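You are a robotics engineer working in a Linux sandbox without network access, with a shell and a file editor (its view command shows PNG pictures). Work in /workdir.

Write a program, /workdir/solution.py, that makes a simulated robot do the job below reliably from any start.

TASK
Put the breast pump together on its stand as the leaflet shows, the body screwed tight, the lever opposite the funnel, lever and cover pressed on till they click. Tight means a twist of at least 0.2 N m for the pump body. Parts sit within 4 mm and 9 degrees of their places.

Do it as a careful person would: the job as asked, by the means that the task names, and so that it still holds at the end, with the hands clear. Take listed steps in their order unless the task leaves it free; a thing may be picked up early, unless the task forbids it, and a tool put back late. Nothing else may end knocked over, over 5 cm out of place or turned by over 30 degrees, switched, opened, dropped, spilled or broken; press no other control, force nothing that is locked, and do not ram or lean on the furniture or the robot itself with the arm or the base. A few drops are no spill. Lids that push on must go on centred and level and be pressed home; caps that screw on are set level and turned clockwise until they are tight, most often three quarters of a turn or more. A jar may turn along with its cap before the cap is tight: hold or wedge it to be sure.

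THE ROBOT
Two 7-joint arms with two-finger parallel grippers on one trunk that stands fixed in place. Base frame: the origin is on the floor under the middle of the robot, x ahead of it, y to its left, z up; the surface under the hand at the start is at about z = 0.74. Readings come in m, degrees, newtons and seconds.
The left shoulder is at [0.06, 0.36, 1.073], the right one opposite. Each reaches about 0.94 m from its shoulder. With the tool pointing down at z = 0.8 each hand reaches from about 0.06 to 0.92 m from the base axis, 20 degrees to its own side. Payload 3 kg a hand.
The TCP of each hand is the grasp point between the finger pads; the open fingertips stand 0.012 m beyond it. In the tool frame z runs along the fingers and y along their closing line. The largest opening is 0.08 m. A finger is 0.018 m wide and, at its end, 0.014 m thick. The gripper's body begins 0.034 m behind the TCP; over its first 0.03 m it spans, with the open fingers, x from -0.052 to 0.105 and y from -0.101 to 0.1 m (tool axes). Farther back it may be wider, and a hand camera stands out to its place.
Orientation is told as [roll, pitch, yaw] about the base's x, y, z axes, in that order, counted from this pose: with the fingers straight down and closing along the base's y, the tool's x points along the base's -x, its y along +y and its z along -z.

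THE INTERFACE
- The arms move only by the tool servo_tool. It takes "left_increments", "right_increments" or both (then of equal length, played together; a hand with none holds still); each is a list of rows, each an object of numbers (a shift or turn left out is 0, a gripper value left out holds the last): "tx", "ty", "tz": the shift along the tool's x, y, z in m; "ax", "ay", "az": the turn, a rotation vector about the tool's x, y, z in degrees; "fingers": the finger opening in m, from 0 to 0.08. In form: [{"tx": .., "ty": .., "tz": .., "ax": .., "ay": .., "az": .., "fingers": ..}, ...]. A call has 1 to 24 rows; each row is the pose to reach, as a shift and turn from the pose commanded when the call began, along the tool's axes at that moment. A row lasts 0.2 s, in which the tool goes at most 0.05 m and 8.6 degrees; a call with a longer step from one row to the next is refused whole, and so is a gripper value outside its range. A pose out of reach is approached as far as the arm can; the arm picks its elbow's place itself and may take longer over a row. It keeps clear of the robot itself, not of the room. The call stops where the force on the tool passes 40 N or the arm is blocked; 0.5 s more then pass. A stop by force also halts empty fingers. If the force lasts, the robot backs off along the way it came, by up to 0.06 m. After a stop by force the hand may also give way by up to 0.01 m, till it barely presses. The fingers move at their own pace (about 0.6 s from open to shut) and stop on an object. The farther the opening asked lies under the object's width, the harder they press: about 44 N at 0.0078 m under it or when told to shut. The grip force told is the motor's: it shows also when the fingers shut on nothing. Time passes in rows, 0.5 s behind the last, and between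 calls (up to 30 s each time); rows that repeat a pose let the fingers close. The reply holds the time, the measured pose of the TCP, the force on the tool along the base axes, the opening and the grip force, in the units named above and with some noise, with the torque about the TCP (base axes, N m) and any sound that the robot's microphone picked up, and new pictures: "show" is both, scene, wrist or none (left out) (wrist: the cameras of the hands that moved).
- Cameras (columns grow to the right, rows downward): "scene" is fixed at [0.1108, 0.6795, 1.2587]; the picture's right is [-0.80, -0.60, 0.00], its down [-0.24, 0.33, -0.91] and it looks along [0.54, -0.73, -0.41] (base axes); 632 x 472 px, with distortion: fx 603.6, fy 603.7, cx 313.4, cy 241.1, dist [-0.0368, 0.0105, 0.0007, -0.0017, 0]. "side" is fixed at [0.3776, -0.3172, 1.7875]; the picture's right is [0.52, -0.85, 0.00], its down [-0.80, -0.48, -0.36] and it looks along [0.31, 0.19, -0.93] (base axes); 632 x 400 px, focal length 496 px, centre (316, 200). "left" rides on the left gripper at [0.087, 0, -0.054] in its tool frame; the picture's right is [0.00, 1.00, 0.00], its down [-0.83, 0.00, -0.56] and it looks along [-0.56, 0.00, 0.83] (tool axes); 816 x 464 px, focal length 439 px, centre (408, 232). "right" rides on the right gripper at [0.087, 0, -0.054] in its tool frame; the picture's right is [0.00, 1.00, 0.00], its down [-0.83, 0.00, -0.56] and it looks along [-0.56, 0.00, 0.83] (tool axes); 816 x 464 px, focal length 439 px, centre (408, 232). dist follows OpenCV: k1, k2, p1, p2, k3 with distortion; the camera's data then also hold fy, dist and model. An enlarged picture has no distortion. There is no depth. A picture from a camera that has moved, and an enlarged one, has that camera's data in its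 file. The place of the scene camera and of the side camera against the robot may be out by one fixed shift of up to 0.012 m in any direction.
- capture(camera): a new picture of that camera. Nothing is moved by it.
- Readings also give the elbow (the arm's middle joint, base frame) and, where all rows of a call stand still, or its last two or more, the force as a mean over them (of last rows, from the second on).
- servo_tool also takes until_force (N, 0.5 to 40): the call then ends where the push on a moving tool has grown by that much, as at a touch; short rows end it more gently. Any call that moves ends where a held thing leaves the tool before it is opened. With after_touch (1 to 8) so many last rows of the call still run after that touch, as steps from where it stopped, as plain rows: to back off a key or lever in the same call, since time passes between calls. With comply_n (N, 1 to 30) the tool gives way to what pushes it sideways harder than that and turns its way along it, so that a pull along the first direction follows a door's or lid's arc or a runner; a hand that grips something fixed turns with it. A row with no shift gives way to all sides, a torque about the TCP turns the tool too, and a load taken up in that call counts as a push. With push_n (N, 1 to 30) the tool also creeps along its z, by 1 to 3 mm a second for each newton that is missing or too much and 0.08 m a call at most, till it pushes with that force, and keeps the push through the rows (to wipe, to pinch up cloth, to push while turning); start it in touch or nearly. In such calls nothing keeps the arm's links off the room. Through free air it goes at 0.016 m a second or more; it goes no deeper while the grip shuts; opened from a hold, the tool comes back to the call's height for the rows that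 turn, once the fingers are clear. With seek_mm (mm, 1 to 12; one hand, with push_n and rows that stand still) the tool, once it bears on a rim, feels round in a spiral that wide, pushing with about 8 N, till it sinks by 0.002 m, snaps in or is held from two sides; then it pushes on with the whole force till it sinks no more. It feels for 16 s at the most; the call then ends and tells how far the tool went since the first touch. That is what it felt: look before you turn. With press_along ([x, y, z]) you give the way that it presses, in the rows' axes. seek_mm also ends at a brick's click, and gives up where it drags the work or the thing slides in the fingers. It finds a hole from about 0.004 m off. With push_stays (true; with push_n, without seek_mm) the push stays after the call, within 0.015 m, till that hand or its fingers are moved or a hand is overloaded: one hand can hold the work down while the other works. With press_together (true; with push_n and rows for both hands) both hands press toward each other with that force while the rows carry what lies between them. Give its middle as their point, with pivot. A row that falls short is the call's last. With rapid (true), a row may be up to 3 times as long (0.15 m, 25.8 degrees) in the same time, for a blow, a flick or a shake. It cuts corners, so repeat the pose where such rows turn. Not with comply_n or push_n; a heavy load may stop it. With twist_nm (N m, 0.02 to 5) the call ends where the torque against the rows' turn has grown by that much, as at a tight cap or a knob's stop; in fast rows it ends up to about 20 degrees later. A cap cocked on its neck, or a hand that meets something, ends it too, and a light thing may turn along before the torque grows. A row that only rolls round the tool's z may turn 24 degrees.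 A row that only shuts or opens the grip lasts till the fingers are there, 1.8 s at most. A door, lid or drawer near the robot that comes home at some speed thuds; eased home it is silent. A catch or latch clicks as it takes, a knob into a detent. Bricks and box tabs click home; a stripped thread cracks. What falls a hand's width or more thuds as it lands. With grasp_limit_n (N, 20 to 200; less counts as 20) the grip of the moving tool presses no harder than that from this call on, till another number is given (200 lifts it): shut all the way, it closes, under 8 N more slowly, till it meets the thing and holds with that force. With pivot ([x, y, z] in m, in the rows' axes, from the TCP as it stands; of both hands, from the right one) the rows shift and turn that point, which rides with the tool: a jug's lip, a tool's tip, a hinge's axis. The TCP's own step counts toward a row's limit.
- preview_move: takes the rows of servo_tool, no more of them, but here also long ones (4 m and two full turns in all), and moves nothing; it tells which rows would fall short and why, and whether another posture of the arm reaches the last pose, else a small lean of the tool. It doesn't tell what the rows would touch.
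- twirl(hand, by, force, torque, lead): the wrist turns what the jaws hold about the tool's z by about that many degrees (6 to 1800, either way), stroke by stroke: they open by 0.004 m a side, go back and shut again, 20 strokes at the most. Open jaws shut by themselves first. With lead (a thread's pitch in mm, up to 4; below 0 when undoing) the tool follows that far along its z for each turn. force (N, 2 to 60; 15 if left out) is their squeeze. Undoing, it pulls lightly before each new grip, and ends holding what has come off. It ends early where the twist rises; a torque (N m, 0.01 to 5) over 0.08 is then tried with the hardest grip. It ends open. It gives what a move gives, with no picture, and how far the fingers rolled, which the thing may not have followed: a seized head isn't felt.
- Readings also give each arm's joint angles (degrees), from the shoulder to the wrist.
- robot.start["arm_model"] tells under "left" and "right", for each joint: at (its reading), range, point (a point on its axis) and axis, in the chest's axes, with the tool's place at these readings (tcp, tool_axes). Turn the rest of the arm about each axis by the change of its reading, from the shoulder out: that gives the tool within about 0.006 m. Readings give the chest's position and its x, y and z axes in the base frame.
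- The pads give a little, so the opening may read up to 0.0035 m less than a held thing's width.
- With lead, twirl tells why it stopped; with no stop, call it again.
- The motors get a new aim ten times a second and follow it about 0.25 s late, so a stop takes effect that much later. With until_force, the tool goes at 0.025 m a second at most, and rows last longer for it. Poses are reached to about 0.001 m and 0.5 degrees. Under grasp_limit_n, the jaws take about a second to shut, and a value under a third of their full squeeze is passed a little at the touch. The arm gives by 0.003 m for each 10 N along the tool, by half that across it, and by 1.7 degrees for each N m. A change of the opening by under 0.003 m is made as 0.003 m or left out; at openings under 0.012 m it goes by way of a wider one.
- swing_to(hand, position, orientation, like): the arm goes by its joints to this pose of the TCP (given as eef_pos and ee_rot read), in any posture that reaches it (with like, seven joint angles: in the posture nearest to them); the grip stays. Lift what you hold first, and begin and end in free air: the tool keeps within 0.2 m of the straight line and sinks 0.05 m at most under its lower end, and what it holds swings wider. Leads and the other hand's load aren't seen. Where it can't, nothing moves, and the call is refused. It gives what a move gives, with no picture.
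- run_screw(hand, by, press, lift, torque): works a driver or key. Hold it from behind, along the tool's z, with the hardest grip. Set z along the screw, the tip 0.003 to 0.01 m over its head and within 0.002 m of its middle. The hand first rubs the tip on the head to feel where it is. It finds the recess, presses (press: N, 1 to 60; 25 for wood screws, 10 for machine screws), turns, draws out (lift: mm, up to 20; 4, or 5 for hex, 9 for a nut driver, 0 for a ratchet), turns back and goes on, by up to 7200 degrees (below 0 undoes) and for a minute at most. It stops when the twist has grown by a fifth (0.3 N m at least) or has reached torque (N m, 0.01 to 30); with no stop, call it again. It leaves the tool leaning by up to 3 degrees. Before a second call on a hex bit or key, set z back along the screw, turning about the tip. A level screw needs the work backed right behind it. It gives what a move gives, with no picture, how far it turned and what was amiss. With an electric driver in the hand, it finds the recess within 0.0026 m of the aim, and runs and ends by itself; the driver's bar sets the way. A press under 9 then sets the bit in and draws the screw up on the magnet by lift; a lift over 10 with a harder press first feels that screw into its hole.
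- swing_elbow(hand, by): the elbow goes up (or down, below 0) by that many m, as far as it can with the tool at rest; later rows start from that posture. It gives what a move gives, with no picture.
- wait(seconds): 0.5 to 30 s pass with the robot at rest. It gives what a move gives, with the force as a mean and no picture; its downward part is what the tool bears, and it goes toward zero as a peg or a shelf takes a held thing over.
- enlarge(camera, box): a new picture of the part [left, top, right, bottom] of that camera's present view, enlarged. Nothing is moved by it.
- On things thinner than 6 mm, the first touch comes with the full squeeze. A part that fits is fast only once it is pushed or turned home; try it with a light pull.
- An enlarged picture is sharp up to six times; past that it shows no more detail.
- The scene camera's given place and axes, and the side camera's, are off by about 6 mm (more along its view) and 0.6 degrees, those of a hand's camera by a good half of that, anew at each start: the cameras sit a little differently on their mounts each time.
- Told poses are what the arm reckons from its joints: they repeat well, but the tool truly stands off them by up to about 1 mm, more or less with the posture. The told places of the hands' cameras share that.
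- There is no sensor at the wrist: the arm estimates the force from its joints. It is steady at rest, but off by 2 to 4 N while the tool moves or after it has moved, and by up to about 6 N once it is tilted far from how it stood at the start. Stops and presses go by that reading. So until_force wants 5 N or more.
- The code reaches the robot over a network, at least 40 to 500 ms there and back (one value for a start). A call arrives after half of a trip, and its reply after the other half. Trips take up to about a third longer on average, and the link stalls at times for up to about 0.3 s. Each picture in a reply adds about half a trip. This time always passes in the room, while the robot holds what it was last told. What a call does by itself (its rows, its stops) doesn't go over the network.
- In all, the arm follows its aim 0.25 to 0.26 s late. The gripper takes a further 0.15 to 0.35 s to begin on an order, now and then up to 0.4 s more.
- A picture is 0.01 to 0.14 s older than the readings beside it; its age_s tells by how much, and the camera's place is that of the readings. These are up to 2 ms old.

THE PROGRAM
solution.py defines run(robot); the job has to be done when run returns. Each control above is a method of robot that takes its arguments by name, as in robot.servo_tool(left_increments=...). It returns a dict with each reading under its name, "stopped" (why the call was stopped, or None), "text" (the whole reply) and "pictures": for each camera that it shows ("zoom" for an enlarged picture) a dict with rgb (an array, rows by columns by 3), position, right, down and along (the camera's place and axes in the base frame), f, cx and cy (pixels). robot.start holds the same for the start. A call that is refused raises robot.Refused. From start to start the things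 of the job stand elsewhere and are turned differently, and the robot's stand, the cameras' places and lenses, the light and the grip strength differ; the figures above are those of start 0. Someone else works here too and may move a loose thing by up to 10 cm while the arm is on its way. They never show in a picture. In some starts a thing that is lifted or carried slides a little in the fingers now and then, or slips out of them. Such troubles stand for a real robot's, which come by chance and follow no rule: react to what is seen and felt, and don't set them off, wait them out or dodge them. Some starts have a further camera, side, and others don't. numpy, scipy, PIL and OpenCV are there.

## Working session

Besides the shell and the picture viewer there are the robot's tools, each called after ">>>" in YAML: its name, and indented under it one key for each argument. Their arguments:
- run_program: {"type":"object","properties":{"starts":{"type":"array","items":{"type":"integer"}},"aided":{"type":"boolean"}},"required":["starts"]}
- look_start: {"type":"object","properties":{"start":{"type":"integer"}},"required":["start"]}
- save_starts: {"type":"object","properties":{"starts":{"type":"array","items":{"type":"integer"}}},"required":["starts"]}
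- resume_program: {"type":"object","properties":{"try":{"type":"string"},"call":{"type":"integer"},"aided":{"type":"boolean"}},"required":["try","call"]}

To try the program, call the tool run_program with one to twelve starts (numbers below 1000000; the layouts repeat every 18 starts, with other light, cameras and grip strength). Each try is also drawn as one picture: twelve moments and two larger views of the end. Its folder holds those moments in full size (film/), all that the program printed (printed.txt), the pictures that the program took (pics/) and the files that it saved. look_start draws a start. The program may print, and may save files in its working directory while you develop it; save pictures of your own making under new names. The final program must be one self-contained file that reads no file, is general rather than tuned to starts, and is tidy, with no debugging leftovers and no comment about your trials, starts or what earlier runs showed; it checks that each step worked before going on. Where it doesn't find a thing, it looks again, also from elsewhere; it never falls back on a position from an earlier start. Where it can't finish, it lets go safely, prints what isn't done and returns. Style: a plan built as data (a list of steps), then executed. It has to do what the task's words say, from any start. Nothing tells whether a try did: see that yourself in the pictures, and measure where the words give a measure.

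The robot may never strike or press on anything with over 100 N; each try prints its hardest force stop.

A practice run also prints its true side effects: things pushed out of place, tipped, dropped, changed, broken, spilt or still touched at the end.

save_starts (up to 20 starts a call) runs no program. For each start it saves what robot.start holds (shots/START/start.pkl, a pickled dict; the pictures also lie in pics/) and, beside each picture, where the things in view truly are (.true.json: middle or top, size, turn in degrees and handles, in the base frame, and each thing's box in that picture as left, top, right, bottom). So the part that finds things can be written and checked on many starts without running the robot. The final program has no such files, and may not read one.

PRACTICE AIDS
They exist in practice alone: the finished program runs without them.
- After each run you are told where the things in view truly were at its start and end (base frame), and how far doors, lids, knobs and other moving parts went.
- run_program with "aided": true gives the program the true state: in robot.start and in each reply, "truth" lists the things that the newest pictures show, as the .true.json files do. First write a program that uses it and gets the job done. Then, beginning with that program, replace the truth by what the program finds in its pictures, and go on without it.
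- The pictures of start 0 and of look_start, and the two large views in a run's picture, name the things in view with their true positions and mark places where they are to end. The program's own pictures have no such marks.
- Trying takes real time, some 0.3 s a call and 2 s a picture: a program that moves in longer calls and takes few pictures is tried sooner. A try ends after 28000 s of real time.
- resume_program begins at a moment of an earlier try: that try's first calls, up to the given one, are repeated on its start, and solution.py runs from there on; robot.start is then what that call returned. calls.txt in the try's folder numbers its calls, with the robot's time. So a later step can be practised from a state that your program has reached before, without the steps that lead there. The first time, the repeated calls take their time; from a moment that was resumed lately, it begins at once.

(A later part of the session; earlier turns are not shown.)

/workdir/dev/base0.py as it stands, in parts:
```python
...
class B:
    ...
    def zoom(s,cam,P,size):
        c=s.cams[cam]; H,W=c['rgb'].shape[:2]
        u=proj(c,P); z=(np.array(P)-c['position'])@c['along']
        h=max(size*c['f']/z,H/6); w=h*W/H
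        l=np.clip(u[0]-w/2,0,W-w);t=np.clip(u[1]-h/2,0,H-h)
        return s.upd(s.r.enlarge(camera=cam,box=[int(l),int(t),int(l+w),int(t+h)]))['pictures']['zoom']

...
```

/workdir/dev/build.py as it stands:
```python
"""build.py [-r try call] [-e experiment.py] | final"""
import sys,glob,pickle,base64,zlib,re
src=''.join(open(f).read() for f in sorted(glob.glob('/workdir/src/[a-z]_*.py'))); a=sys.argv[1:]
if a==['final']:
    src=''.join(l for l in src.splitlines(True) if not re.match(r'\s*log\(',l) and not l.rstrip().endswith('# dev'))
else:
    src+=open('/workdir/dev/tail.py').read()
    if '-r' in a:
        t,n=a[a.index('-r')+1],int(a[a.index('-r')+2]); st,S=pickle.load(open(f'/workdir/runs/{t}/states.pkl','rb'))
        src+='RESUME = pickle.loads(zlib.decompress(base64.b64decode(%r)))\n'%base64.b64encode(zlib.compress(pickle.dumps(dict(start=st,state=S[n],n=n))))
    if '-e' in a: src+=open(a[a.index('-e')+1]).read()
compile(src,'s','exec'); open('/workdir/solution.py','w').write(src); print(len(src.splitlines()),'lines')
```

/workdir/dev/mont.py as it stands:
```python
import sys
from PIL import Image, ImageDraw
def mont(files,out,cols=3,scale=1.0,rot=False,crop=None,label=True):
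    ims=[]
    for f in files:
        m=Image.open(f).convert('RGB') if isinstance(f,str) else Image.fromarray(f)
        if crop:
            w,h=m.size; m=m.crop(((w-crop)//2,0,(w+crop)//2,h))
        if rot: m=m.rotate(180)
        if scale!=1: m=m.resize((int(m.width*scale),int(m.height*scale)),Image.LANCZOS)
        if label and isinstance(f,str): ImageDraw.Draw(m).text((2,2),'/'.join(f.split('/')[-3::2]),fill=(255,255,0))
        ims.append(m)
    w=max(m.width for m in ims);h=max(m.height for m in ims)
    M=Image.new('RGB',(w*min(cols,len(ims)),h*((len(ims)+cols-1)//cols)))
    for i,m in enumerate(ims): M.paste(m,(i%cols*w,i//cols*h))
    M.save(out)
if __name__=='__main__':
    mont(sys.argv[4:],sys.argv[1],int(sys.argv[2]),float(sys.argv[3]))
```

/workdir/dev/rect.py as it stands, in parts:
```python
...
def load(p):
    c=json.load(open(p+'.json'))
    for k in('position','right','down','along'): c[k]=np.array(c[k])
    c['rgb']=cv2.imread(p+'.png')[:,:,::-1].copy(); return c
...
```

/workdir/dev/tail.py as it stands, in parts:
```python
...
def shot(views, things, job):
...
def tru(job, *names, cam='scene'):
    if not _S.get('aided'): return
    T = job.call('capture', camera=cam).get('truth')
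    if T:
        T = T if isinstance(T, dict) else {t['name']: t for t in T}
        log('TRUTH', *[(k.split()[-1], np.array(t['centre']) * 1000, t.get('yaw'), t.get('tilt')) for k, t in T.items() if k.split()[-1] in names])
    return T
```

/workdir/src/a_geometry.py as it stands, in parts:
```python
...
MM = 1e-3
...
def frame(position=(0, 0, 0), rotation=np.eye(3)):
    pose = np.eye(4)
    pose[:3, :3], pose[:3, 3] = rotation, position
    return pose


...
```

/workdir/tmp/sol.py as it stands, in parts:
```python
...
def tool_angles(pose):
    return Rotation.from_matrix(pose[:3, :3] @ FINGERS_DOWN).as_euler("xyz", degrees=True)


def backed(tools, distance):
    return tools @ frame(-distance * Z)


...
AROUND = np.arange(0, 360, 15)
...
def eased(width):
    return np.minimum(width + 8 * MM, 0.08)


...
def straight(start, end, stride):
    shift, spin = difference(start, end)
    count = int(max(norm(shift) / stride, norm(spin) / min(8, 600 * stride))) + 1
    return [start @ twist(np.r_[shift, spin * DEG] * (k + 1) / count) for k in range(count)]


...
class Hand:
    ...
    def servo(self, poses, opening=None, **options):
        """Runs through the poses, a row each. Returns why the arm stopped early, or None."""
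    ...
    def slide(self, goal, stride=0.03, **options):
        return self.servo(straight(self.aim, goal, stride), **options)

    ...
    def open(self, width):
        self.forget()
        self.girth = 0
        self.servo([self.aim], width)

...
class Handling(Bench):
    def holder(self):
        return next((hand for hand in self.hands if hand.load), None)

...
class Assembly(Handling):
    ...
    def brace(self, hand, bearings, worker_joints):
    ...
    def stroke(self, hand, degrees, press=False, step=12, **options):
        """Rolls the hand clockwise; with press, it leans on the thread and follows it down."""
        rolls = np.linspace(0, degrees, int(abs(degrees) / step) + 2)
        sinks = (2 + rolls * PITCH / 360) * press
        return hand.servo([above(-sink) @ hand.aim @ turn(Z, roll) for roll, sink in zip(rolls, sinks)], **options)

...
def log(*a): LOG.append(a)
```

View /workdir/tmp/a.png

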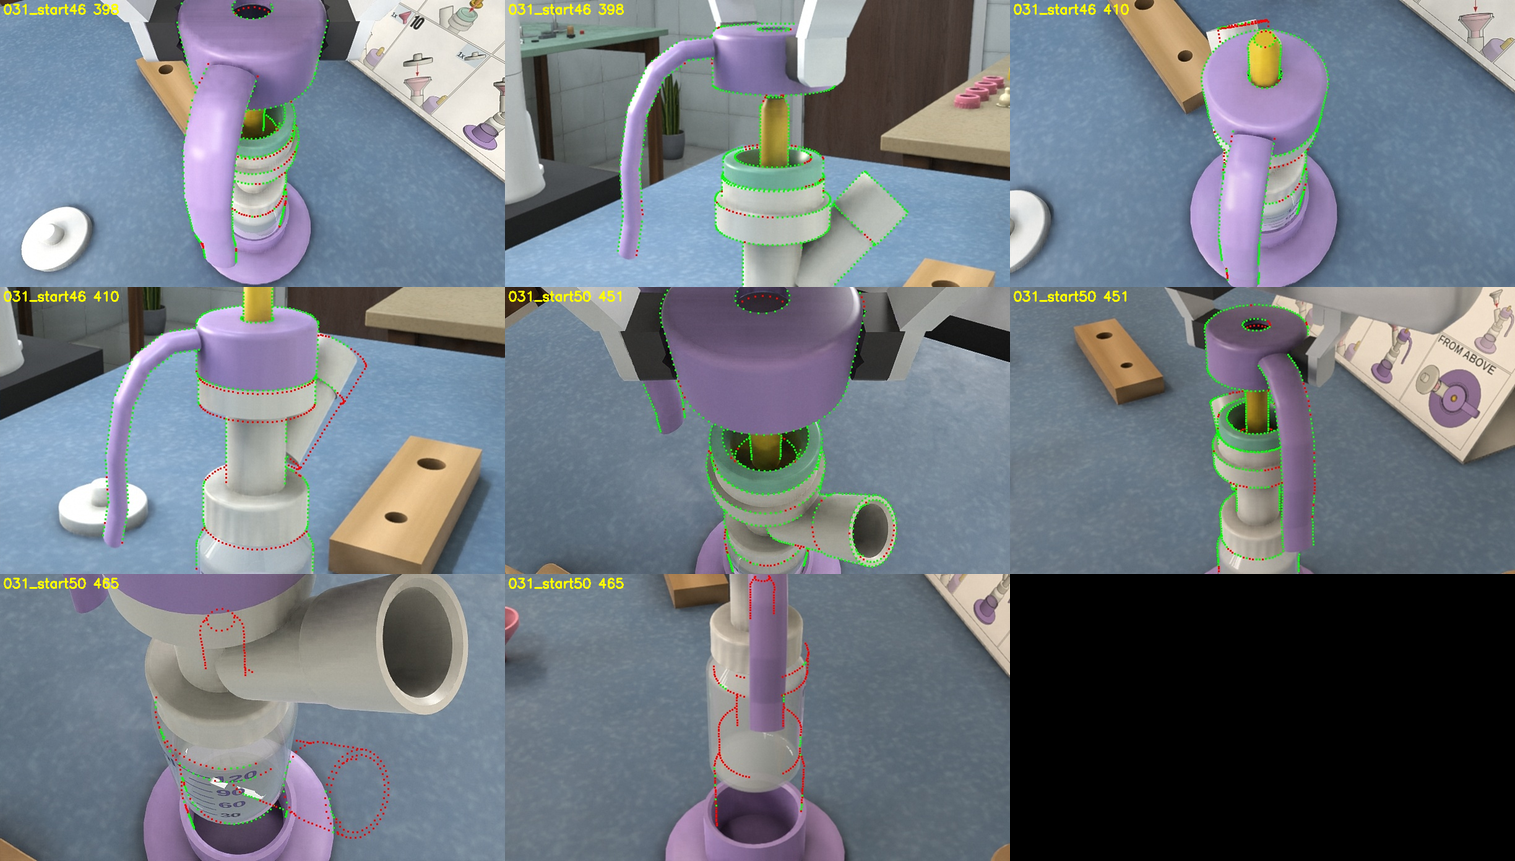

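```bash
cd /workdir && cat > dev/st.py <<'E'
from util import *
t,a,b=sys.argv[1],int(sys.argv[2]),int(sys.argv[3])
st,S=pickle.load(open(f'runs/{t}/states.pkl','rb'))
for n in range(a,b+1):
    if n not in S: continue
    print(n,end=' ')
    for h in S[n]['hands']:
        print('|',(h['tool'][:3,3]*1000).round(1),tool_angles(h['tool']).round(1),'aim',((h['aim']-h['tool'])[:3,3]*1000).round(1),'w %.1f'%(h['width']*1000),h['load'],end=' ')
    print()
E
python3 dev/st.py 031_start50 451 467; python3 dev/st.py 031_start46 398 411; grep -h -A6 "heard: snap" runs/030_start50/log.txt runs/030_start66/log.txt | cut -c1-150
```

```text
451 | [ 582.4 -148.4  966.6] [  -0.1    1.9 -152.5] aim [-0.1  0.7  0.6] w 50.2 ['lever'] | [ 505.2 -291.9 1080. ] [ -0.3 -20.6  60. ] aim [ 0.2 -0.1  0.2] w 80.0 [] 
452 | [ 582.4 -148.3  967. ] [  -0.1    1.9 -152.5] aim [-0.5  0.7  0.5] w 50.2 ['lever'] | [ 505.2 -291.9 1080. ] [ -0.3 -20.6  60. ] aim [ 0.2 -0.1  0.2] w 80.0 [] 
453 | [ 581.8 -148.2  918.2] [   0.3    1.7 -152.5] aim [ 0.   0.5 -0.8] w 49.9 ['lever'] | [ 505.2 -291.8 1080. ] [ -0.3 -20.6  60. ] aim [ 0.2 -0.2  0.2] w 80.0 [] 
454 | [ 581.9 -148.4  917.8] [   0.4    1.5 -152.5] aim [-0.1  0.7 -3.4] w 49.9 ['lever'] | [ 505.1 -291.8 1080.1] [ -0.3 -20.6  60.1] aim [ 0.3 -0.2  0.1] w 80.0 [] 
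455 | [ 582.4 -148.5  917.6] [   0.4    1.5 -152.5] aim [-0.6  0.8 -6.2] w 49.9 ['lever'] | [ 505.1 -291.7 1080.1] [ -0.3 -20.6  60.1] aim [ 0.3 -0.3  0.1] w 80.0 [] 
456 | [ 582.5 -148.6  917.5] [   0.5    1.5 -152.5] aim [-0.7  0.9 -9.1] w 49.9 ['lever'] | [ 504.9 -291.7 1080.2] [ -0.3 -20.7  60.1] aim [ 0.5 -0.3  0. ] w 80.0 [] 
457 | [ 582.2 -148.8  916.7] [   0.5    1.6 -152.5] aim [ -0.4   1.1 -11.3] w 49.9 ['lever'] | [ 504.8 -291.6 1080.3] [ -0.3 -20.7  60.1] aim [ 0.6 -0.4 -0.1] w 80.0 [] 
458 | [ 582.1 -149.   916.8] [   0.4    1.7 -152.5] aim [ 0.1  0.2 -0.1] w 49.9 [] | [ 505.2 -291.8 1080. ] [ -0.3 -20.6  60. ] aim [ 0.2 -0.2  0.2] w 80.0 [] 
459 | [ 582.  -149.   916.6] [   0.3    1.7 -152.5] aim [0.2 0.2 0.1] w 60.1 [] | [ 505.3 -291.8 1080. ] [ -0.3 -20.6  60. ] aim [ 0.1 -0.2  0.2] w 80.0 [] 
460 | [ 581.9 -148.7  936.2] [   0.3    1.7 -152.5] aim [-0.3 -0.2  0.5] w 60.1 [] | [ 505.3 -291.9 1080. ] [ -0.3 -20.6  60. ] aim [ 0.1 -0.1  0.2] w 80.0 [] 
461 | [ 580.4 -149.5  991.4] [   0.3    1.7 -152.5] aim [-0.4  0.3  0.3] w 60.1 [] | [ 505.4 -291.9 1079.9] [ -0.3 -20.6  60. ] aim [-0.  -0.1  0.3] w 80.0 [] 
462 | [ 580.2 -149.6  991.2] [   0.3    1.7 -152.5] aim [-0.2  0.4  0.5] w 60.1 [] | [ 525.5 -362.2 1098.2] [  0.1 -20.8  75.2] aim [-0.1 -0.3  0.6] w 80.0 [] 
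463 | [ 580.3 -149.5  991.3] [   0.3    1.7 -152.5] aim [-0.3  0.3  0.4] w 60.1 [] | [ 525.6 -361.8 1098.3] [ -0.  -20.8  75. ] aim [-0.2 -0.7  0.5] w 80.0 [] 
464 | [ 580.3 -149.5  991.3] [   0.3    1.7 -152.5] aim [-0.3  0.3  0.4] w 60.1 [] | [ 525.6 -361.8 1098.3] [ -0.  -20.8  75. ] aim [-0.2 -0.7  0.5] w 80.0 [] 
465 | [ 580.3 -149.5  991.3] [   0.3    1.7 -152.5] aim [-0.3  0.3  0.4] w 60.1 [] | [ 525.6 -361.8 1098.3] [ -0.  -20.8  75. ] aim [-0.2 -0.7  0.5] w 80.0 [] 
466 | [ 580.3 -149.5  991.6] [   0.4    1.7 -152.5] aim [ 0.  -0.  -0.3] w 60.1 [] | [ 525.6 -361.8 1098.3] [ -0.  -20.8  75. ] aim [-0.2 -0.7  0.5] w 80.0 [] 
467 | [ 580.1 -150.1 1012. ] [   0.4    1.7 -152.5] aim [-0.4  0.4 -0.7] w 60.1 [] | [ 525.5 -361.8 1098.3] [ -0.  -20.8  75. ] aim [-0.1 -0.7  0.5] w 80.0 [] 
398 | [588.7  71.1 970.3] [ 0.2  0.3 55.3] aim [-0.1 -0.2  0.3] w 49.6 ['lever'] | [ 670.  -104.8 1021.6] [ -0.1 -40.8 120. ] aim [-0.1  0.1 -0.4] w 80.0 [] 
399 | [588.9  70.9 970.6] [-0.4  0.3 54.6] aim [-0.2 -0.2 -0.1] w 49.6 ['lever'] | [ 670.  -104.8 1021.6] [ -0.1 -40.8 120. ] aim [-0.1  0.1 -0.4] w 80.0 [] 
400 | [589.2  70.7 922. ] [-0.2  0.3 54.6] aim [-0.5  0.1 -1.9] w 49.6 ['lever'] | [ 670.  -104.8 1021.6] [ -0.2 -40.8 120. ] aim [-0.1  0.1 -0.4] w 80.0 [] 
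401 | [590.   70.4 921.7] [-0.3  0.3 54.6] aim [-1.3  0.4 -4.6] w 49.6 ['lever'] | [ 669.8 -104.8 1021.7] [ -0.2 -40.8 120. ] aim [ 0.1  0.1 -0.5] w 80.0 [] 
402 | [589.7  70.5 920.4] [-0.2  0.1 54.6] aim [-0.9  0.3 -6.3] w 49.8 ['lever'] | [ 669.8 -104.8 1021.7] [ -0.2 -40.8 120. ] aim [ 0.1  0.1 -0.5] w 80.0 [] 
403 | [590.   70.3 920.1] [-0.4  0.  54.6] aim [-1.2  0.5 -9. ] w 49.8 ['lever'] | [ 669.6 -104.8 1021.8] [ -0.2 -40.8 120. ] aim [ 0.3  0.1 -0.6] w 80.0 [] 
404 | [589.8  70.7 919.3] [-0.1  0.1 54.5] aim [ -1.    0.1 -11.2] w 49.8 ['lever'] | [ 669.5 -104.8 1021.9] [ -0.2 -40.8 120. ] aim [ 0.4  0.1 -0.7] w 80.0 [] 
405 | [589.8  70.8 919.3] [-0.1  0.1 54.5] aim [ 0.  -0.1  0. ] w 49.8 [] | [ 670.  -104.8 1021.6] [ -0.1 -40.8 120. ] aim [-0.1  0.1 -0.4] w 80.0 [] 
406 | [589.7  70.8 919.2] [-0.1  0.1 54.5] aim [ 0.1 -0.1  0.1] w 59.8 [] | [ 670.  -104.8 1021.6] [ -0.1 -40.8 120. ] aim [-0.1  0.1 -0.4] w 80.0 [] 
407 | [589.5  70.9 939.3] [-0.1  0.1 54.6] aim [ 0.3 -0.2 -0. ] w 59.8 [] | [ 670.1 -104.8 1021.5] [ -0.1 -40.8 120. ] aim [-0.2  0.1 -0.3] w 80.0 [] 
408 | [589.4  70.5 994.5] [-0.2  0.1 54.5] aim [ 0.4  0.4 -0.2] w 59.8 [] | [ 670.1 -104.8 1021.5] [ -0.1 -40.8 120. ] aim [-0.2  0.1 -0.3] w 80.0 [] 
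409 | [589.4  70.5 994.5] [-0.2  0.1 54.5] aim [ 0.4  0.4 -0.2] w 59.8 [] | [ 670.1 -104.8 1021.5] [ -0.1 -40.8 120. ] aim [-0.2  0.1 -0.3] w 80.0 [] 
410 | [589.4  70.5 994.5] [-0.2  0.1 54.5] aim [ 0.4  0.4 -0.2] w 59.8 [] | [ 670.1 -104.8 1021.5] [ -0.1 -40.8 120. ] aim [-0.2  0.1 -0.3] w 80.0 [] 
411 | [589.4  70.6 993.9] [-0.1  0.1 54.5] aim [0.4 0.3 0.4] w 59.8 [] | [ 575.  -143.6 1099.4] [ -0.2 -20.9  90.1] aim [ 0.1  0.1 -0.4] w 80.0 [] 
#447 667s TEXT servo_tool heard: snap
#447 667s push 23.6 1.3 give 14 [-2 2.2 23.6] 49.6
#447 667s pushed 1 [-0.8 1.8 0.4]
#451 672s watch right 0.28 [0.54 -0.31 1.06] [-0.1 -20.8 75]
#453 672s review lever 0.729 (0.714) [0.01 0.25 0.8] 0.00986 v453.jpg
#453 672s STEP insert funnel 0
#453 672s fetch funnel left 1.42 0.0558 [-0 0 65] [0 -0 -1] (0.485 inf)
--
#436 684s TEXT servo_tool heard: snap
#436 684s push 17.2 1 give 9.35 [-0.2 1.4 17.2] 49.9
#436 684s pushed 1 [0 1.6 0.2]
#440 689s watch right 1.06 [0.43 -0.39 1.02] [-0 -40.8 105]
#442 689s review lever 0.712 (0.645) [0.2 0.4 3.2] 0.011 v442.jpg
#442 689s STEP insert funnel 0
#442 689s fetch funnel left 1.45 0.0558 [-0 0 65] [0 -0 -1] (0.342 inf)
```

```bash
cd /workdir && cat dev/x3.py | head -30; cat > dev/x4.py <<'E'
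def EXPERIMENT(robot):
    job = Assembly(robot); h = job.holder(); o = h.other
    N = ('bottle', 'valve', 'body', 'diaphragm', 'stem', 'lever')
    def see(tag):
        log(tag, h.tool[:3, 3] * 1000, h.width * 1000, h.force, h.torque); tru(job, *N)
        pts = np.vstack([job.things['body'].points, h.tool[:3, 3] + [[0.05, 0.05, 0.04], [-0.05, -0.05, 0.04]]])
        log(shot([o.zoom(pts)], [], job))
    see('start')
    h.slide(h.tool, 3 * MM); see('relaxed')
    h.open(eased(h.girth)); see('open')
    for k in range(4):
        h.slide(backed(h.aim, 0.005), 0.005); see('up')
E
python3 dev/build.py -r 031_start46 404 -e dev/x4.py
```

```text
def EXPERIMENT(robot):
    job = Assembly(robot)
    log(_S['last']['text'])
    for c in ('scene', 'side', 'left', 'right'):
        with suppress(Setback): job.call('capture', camera=c)
2216 lines
```

>>> resume_program:
  try: "031_start46"
  call: 404
  aided: true

```text
start 46: the program ran to its end; ended at 573 s after 21 calls; force stops 0; side effects: none; picture: runs/032_start46/film.png
truly, at the start (base frame, m): pump stand middle [0.601, 0.091, 0.763], turned -91.0 degrees; collecting bottle middle [0.5, -0.166, 0.787], turned -172.0 degrees; pump valve middle [0.516, -0.043, 0.752], turned 58.0 degrees; pump diaphragm middle [0.615, -0.066, 0.752], turned -117.0 degrees; pump stem middle [0.638, -0.225, 0.763], turned 29.0 degrees; pump funnel middle [0.751, 0.355, 0.769], turned 90.0 degrees; funnel cushion middle [0.762, 0.271, 0.762], turned -154.0 degrees; pump body middle [0.764, 0.087, 0.76], turned -154.0 degrees; pump lever middle [0.721, -0.213, 0.76], turned -167.0 degrees; funnel cover middle [0.417, 0.173, 0.752], turned 3.0 degrees; funnel block middle [0.61, 0.275, 0.751], turned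 -90.0 degrees; lever post middle [0.747, -0.283, 0.787], turned -61.0 degrees
truly, at the end (base frame, m): pump stand middle [0.589, 0.071, 0.763], turned -91.0 degrees; collecting bottle middle [0.589, 0.07, 0.799], turned -27.0 degrees; pump valve middle [0.589, 0.071, 0.846], turned -85.0 degrees; pump diaphragm middle [0.59, 0.07, 0.91], turned -67.0 degrees; pump stem middle [0.59, 0.07, 0.925], turned 126.0 degrees; pump funnel middle [0.751, 0.355, 0.769], turned 90.0 degrees; funnel cushion middle [0.762, 0.271, 0.762], turned -154.0 degrees; pump body middle [0.594, 0.087, 0.875], turned -106.0 degrees; pump lever middle [0.574, 0.055, 0.88], turned -136.0 degrees; funnel cover middle [0.417, 0.173, 0.752], turned 3.0 degrees; funnel block middle [0.61, 0.275, 0.751], turned -90.0 degrees; lever post middle [0.747, -0.283, 0.787], turned -61.0 degrees; leaflet middle [0.949, 0.049, 0.873], turned -92.0 degrees
```

```bash
cd /workdir && cat runs/032_start46/log.txt | cut -c1-330
```

```text
#405 565s start [589.7 70.5 919.1] 49.8 [-3.3 4.1 22.6] [0.35 0.33 -0.32]
#406 565s TRUTH (bottle [589 70 799] -27 0) (valve [589 71 846] -85 0) (diaphragm [590 70 910] -67 0) (stem [590 70 925] 126 0) (body [594 87 875] -106 0) (lever [574 55 880] -136 0)
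#407 565s v407.jpg
#408 567s relaxed [589.7 70.6 919.1] 49.8 [0.5 0.3 1.6] [0.11 0.02 -0.31]
#409 567s TRUTH (bottle [589 70 799] -27 0) (valve [589 71 846] -85 0) (diaphragm [590 70 911] -67 0) (stem [589 70 925] 126 0) (body [594 87 875] -106 0) (lever [574 56 880] -136 0)
#410 567s v410.jpg
#411 568s open [589.7 70.6 919.1] 58.8 [0.54 0.51 0.82] [0.09 0 -0.31]
#412 568s TRUTH (bottle [589 70 799] -27 0) (valve [589 71 846] -85 0) (diaphragm [590 70 910] -67 0) (stem [590 70 925] 126 0) (body [594 87 875] -106 0) (lever [574 55 880] -136 0)
#413 568s v413.jpg
#414 570s up [589.9 70.8 924.1] 58.8 [-0.8 0.6 0] [0.12 -0.15 -0.39]
#415 570s TRUTH (bottle [589 70 799] -27 0) (valve [589 71 846] -85 0) (diaphragm [590 70 910] -67 0) (stem [590 70 925] 126 0) (body [594 87 875] -106 0) (lever [574 55 880] -136 0)
#416 570s v416.jpg
#417 571s up [589.8 70 929.2] 58.8 [0.6 1.1 1.1] [-0.12 -0.03 -0.47]
#418 571s TRUTH (bottle [589 70 799] -27 0) (valve [589 71 846] -85 0) (diaphragm [590 70 910] -67 0) (stem [590 70 925] 126 0) (body [594 87 875] -106 0) (lever [574 55 880] -136 0)
#419 571s v419.jpg
#420 572s up [590.1 69.9 934.1] 58.8 [0.6 -0.3 0.3] [0.06 0.17 -0.29]
#421 572s TRUTH (bottle [589 70 799] -27 0) (valve [589 71 846] -85 0) (diaphragm [590 70 910] -67 0) (stem [590 70 925] 126 0) (body [594 87 875] -106 0) (lever [574 55 880] -136 0)
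#422 572s v422.jpg
#423 573s up [589.7 70.1 938.6] 58.8 [0.2 1.4 -0.4] [-0.24 0.1 -0.34]
#424 573s TRUTH (bottle [589 70 799] -27 0) (valve [589 71 846] -85 0) (diaphragm [590 70 910] -67 0) (stem [590 70 925] 126 0) (body [594 87 875] -106 0) (lever [574 55 880] -136 0)
#425 573s v425.jpg
#425 573s END real 523 cpu 0.937
```

```bash
cd /workdir && cat > dev/x4.py <<'E'
def EXPERIMENT(robot):
    job = Assembly(robot); h = job.holder(); o = h.other
    N = ('bottle', 'valve', 'body', 'diaphragm', 'stem', 'lever')
    def see(tag):
        log(tag, h.tool[:3, 3] * 1000, h.width * 1000, h.force, h.torque); tru(job, *N)
        pts = np.vstack([job.things['body'].points, h.tool[:3, 3] + [[0.05, 0.05, 0.04], [-0.05, -0.05, 0.04]]])
        log(shot([o.zoom(pts)], [], job))
    see('start')
    for k in range(6):
        goal = frame(-3 * MM * Z) @ h.aim
        h.servo(straight(h.aim, goal, 2 * MM) + [goal] * 2); see('push')
        if job.clicks: break
E
python3 dev/build.py -r 031_start46 400 -e dev/x4.py
```

```text
2216 lines
```

>>> resume_program:
  try: "031_start46"
  call: 400
  aided: true

```text
start 46: the program ran to its end; ended at 565 s after 12 calls; force stops 0; side effects: pump lever is still touched; picture: runs/033_start46/film.png
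truly, at the start (base frame, m): pump stand middle [0.601, 0.091, 0.763], turned -91.0 degrees; collecting bottle middle [0.5, -0.166, 0.787], turned -172.0 degrees; pump valve middle [0.516, -0.043, 0.752], turned 58.0 degrees; pump diaphragm middle [0.615, -0.066, 0.752], turned -117.0 degrees; pump stem middle [0.638, -0.225, 0.763], turned 29.0 degrees; pump funnel middle [0.751, 0.355, 0.769], turned 90.0 degrees; funnel cushion middle [0.762, 0.271, 0.762], turned -154.0 degrees; pump body middle [0.764, 0.087, 0.76], turned -154.0 degrees; pump lever middle [0.721, -0.213, 0.76], turned -167.0 degrees; funnel cover middle [0.417, 0.173, 0.752], turned 3.0 degrees; funnel block middle [0.61, 0.275, 0.751], turned -90.0 degrees; lever post middle [0.747, -0.283, 0.787], turned -61.0 degrees
truly, at the end (base frame, m): pump stand middle [0.589, 0.071, 0.763], turned -91.0 degrees; collecting bottle middle [0.59, 0.07, 0.799], turned 134.0 degrees; pump valve middle [0.59, 0.07, 0.846], turned -8.0 degrees; pump diaphragm middle [0.591, 0.07, 0.909], turned -117.0 degrees; pump stem middle [0.59, 0.07, 0.924], turned 87.0 degrees; pump funnel middle [0.751, 0.355, 0.769], turned 90.0 degrees; funnel cushion middle [0.762, 0.271, 0.762], turned -154.0 degrees; pump body middle [0.603, 0.082, 0.873], turned -139.0 degrees; pump lever middle [0.574, 0.056, 0.878], turned -140.0 degrees; funnel cover middle [0.417, 0.173, 0.752], turned 3.0 degrees; funnel block middle [0.61, 0.275, 0.751], turned -90.0 degrees; lever post middle [0.747, -0.283, 0.787], turned -61.0 degrees; leaflet middle [0.949, 0.049, 0.873], turned -92.0 degrees
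```

```bash
cd /workdir && cat runs/033_start46/log.txt | cut -c1-330
```

```text
#401 560s start [589.2 70.3 921.8] 49.6 [-0.2 0.1 4.5] [0.27 0.1 -0.1]
#402 560s TRUTH (bottle [589 70 799] 136 0) (valve [589 70 846] -6 0) (diaphragm [589 71 909] -119 0) (stem [589 71 924] 85 0) (body [603 82 873] -140 0) (lever [573 57 879] -140 0)
#403 560s v403.jpg
#404 561s push [589.5 70.3 921.5] 49.6 [0.5 -0.7 10.8] [-0.03 0.35 -0.25]
#405 561s TRUTH (bottle [589 70 799] 134 0) (valve [590 70 846] -8 0) (diaphragm [590 70 909] -118 0) (stem [590 70 924] 86 0) (body [603 82 873] -139 0) (lever [573 56 879] -140 0)
#406 561s v406.jpg
#407 563s push [589.8 70.3 921.3] 49.6 [0.6 0.2 14.2] [0.17 0.25 -0.12]
#408 563s TRUTH (bottle [590 70 799] 134 0) (valve [591 70 846] -8 0) (diaphragm [590 70 909] -117 0) (stem [590 70 924] 86 0) (body [603 82 873] -139 0) (lever [574 56 879] -140 0)
#409 563s v409.jpg
#410 564s TEXT servo_tool heard: snap
#410 564s push [590.3 70.6 920.3] 49.6 [-1.4 2.1 18.5] [0.2 -0.01 -0.26]
#411 564s TRUTH (bottle [590 70 799] 134 0) (valve [590 70 846] -8 0) (diaphragm [591 70 909] -117 0) (stem [590 70 924] 87 0) (body [603 82 873] -139 0) (lever [574 56 878] -140 0)
#412 564s v412.jpg
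#412 564s END real 532 cpu 0.936
```

```bash
cd /workdir && cat > dev/x4.py <<'E'
def EXPERIMENT(robot):
    job = Assembly(robot); h = job.holder(); o = h.other
    N = ('bottle', 'body', 'lever')
    def see(tag):
        log(tag, h.tool[:3, 3] * 1000, tool_angles(h.tool), h.width * 1000, h.force, h.torque); tru(job, *N)
    see('start')
    job.stroke(h, 10, step=3); see('free turn')
    job.stroke(h, -10, step=3); see('back')
    h.busy = True
    job.brace(o, AROUND, h.joints); see('braced')
    for k in range(4):
        job.stroke(h, 15, step=3, twist_nm=0.4); see('turn')
    for k in range(12):
        goal = frame(1.5 * MM * Z) @ h.aim
        h.servo([goal] * 3); see('pull')
E
python3 dev/build.py -r 031_start46 404 -e dev/x4.py
```

```text
2219 lines
```

>>> resume_program:
  try: "031_start46"
  call: 404
  aided: true

```text
start 46: the program ran to its end; ended at 575 s after 10 calls; force stops 0; side effects: pump lever is still touched; picture: runs/034_start46/film.png
truly, at the start (base frame, m): pump stand middle [0.601, 0.091, 0.763], turned -91.0 degrees; collecting bottle middle [0.5, -0.166, 0.787], turned -172.0 degrees; pump valve middle [0.516, -0.043, 0.752], turned 58.0 degrees; pump diaphragm middle [0.615, -0.066, 0.752], turned -117.0 degrees; pump stem middle [0.638, -0.225, 0.763], turned 29.0 degrees; pump funnel middle [0.751, 0.355, 0.769], turned 90.0 degrees; funnel cushion middle [0.762, 0.271, 0.762], turned -154.0 degrees; pump body middle [0.764, 0.087, 0.76], turned -154.0 degrees; pump lever middle [0.721, -0.213, 0.76], turned -167.0 degrees; funnel cover middle [0.417, 0.173, 0.752], turned 3.0 degrees; funnel block middle [0.61, 0.275, 0.751], turned -90.0 degrees; lever post middle [0.747, -0.283, 0.787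], turned -61.0 degrees
truly, at the end (base frame, m): pump stand middle [0.589, 0.071, 0.763], turned -91.0 degrees; collecting bottle middle [0.589, 0.071, 0.799], turned -26.0 degrees; pump valve middle [0.589, 0.071, 0.846], turned -84.0 degrees; pump stem middle [0.59, 0.071, 0.926], turned 123.0 degrees; pump funnel middle [0.751, 0.355, 0.769], turned 90.0 degrees; funnel cushion middle [0.762, 0.271, 0.762], turned -154.0 degrees; pump body middle [0.595, 0.088, 0.875], turned -109.0 degrees; pump lever middle [0.574, 0.057, 0.88], turned -139.0 degrees; funnel cover middle [0.417, 0.173, 0.752], turned 3.0 degrees; funnel block middle [0.61, 0.275, 0.751], turned -90.0 degrees; leaflet middle [0.949, 0.049, 0.873], turned -92.0 degrees
<run_path>.Setback: the right hand met something on its way to a part
```

```bash
cd /workdir && cat runs/034_start46/log.txt | cut -c1-230
```

```text
#405 565s start [589.7 70.5 919.1] [-0.1 0.1 54.5] 49.8 [-3.3 4.1 22.6] [0.37 0.32 -0.33]
#406 565s TRUTH (bottle [589 70 799] -27 0) (body [594 87 875] -106 0) (lever [574 55 880] -136 0)
#407 567s free turn [590.1 70.5 919] [-0.1 0 44.6] 49.8 [-4 2.9 23.2] [0.4 0.14 -0.05]
#408 567s TRUTH (bottle [589 70 799] -28 0) (body [597 86 875] -116 0) (lever [572 58 880] -146 0)
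#409 568s back [590 70.6 919.1] [-0.2 0 54.5] 49.8 [-3.6 3.7 22.8] [0.38 0.35 -0.4]
#410 568s TRUTH (bottle [589 70 799] -28 0) (body [594 87 875] -106 0) (lever [575 56 880] -136 0)
#410 568s brace right 105 0 3.3 [26.7]
#414 575s TEXT servo_tool stopped in row 6 (right hand): the force on the tool changed by as much as was asked; the commanded pose now lies on the row's line, as far along as the tool got
#414 575s Traceback (most recent call last):
  File "solution.py", line 2189, in run
    try: (EXPERIMENT or _run)(r)
         ~~~~~~~~~~~~~~~~~~~~^^^
  File "solution.py", line 2214, in EXPERIMENT
    job.brace(o, AROUND, h.joints); see('braced')
    ~~~~~~~~~^^^^^^^^^^^^^^^^^^^^^
  File "solution.py", line 1922, in brace
    self.close_on(hand, tool, 0.053, SHAPES["bottle"])
    ~~~~~~~~~~~~~^^^^^^^^^^^^^^^^^^^^^^^^^^^^^^^^^^^^^
  File "solution.py", line 1484, in close_on
    raise Setback(f"the {hand.name} hand met something on its way to a part")
<run_path>.Setback: the right hand met something on its way to a part

#414 575s END real 34.7 cpu 1.24
```

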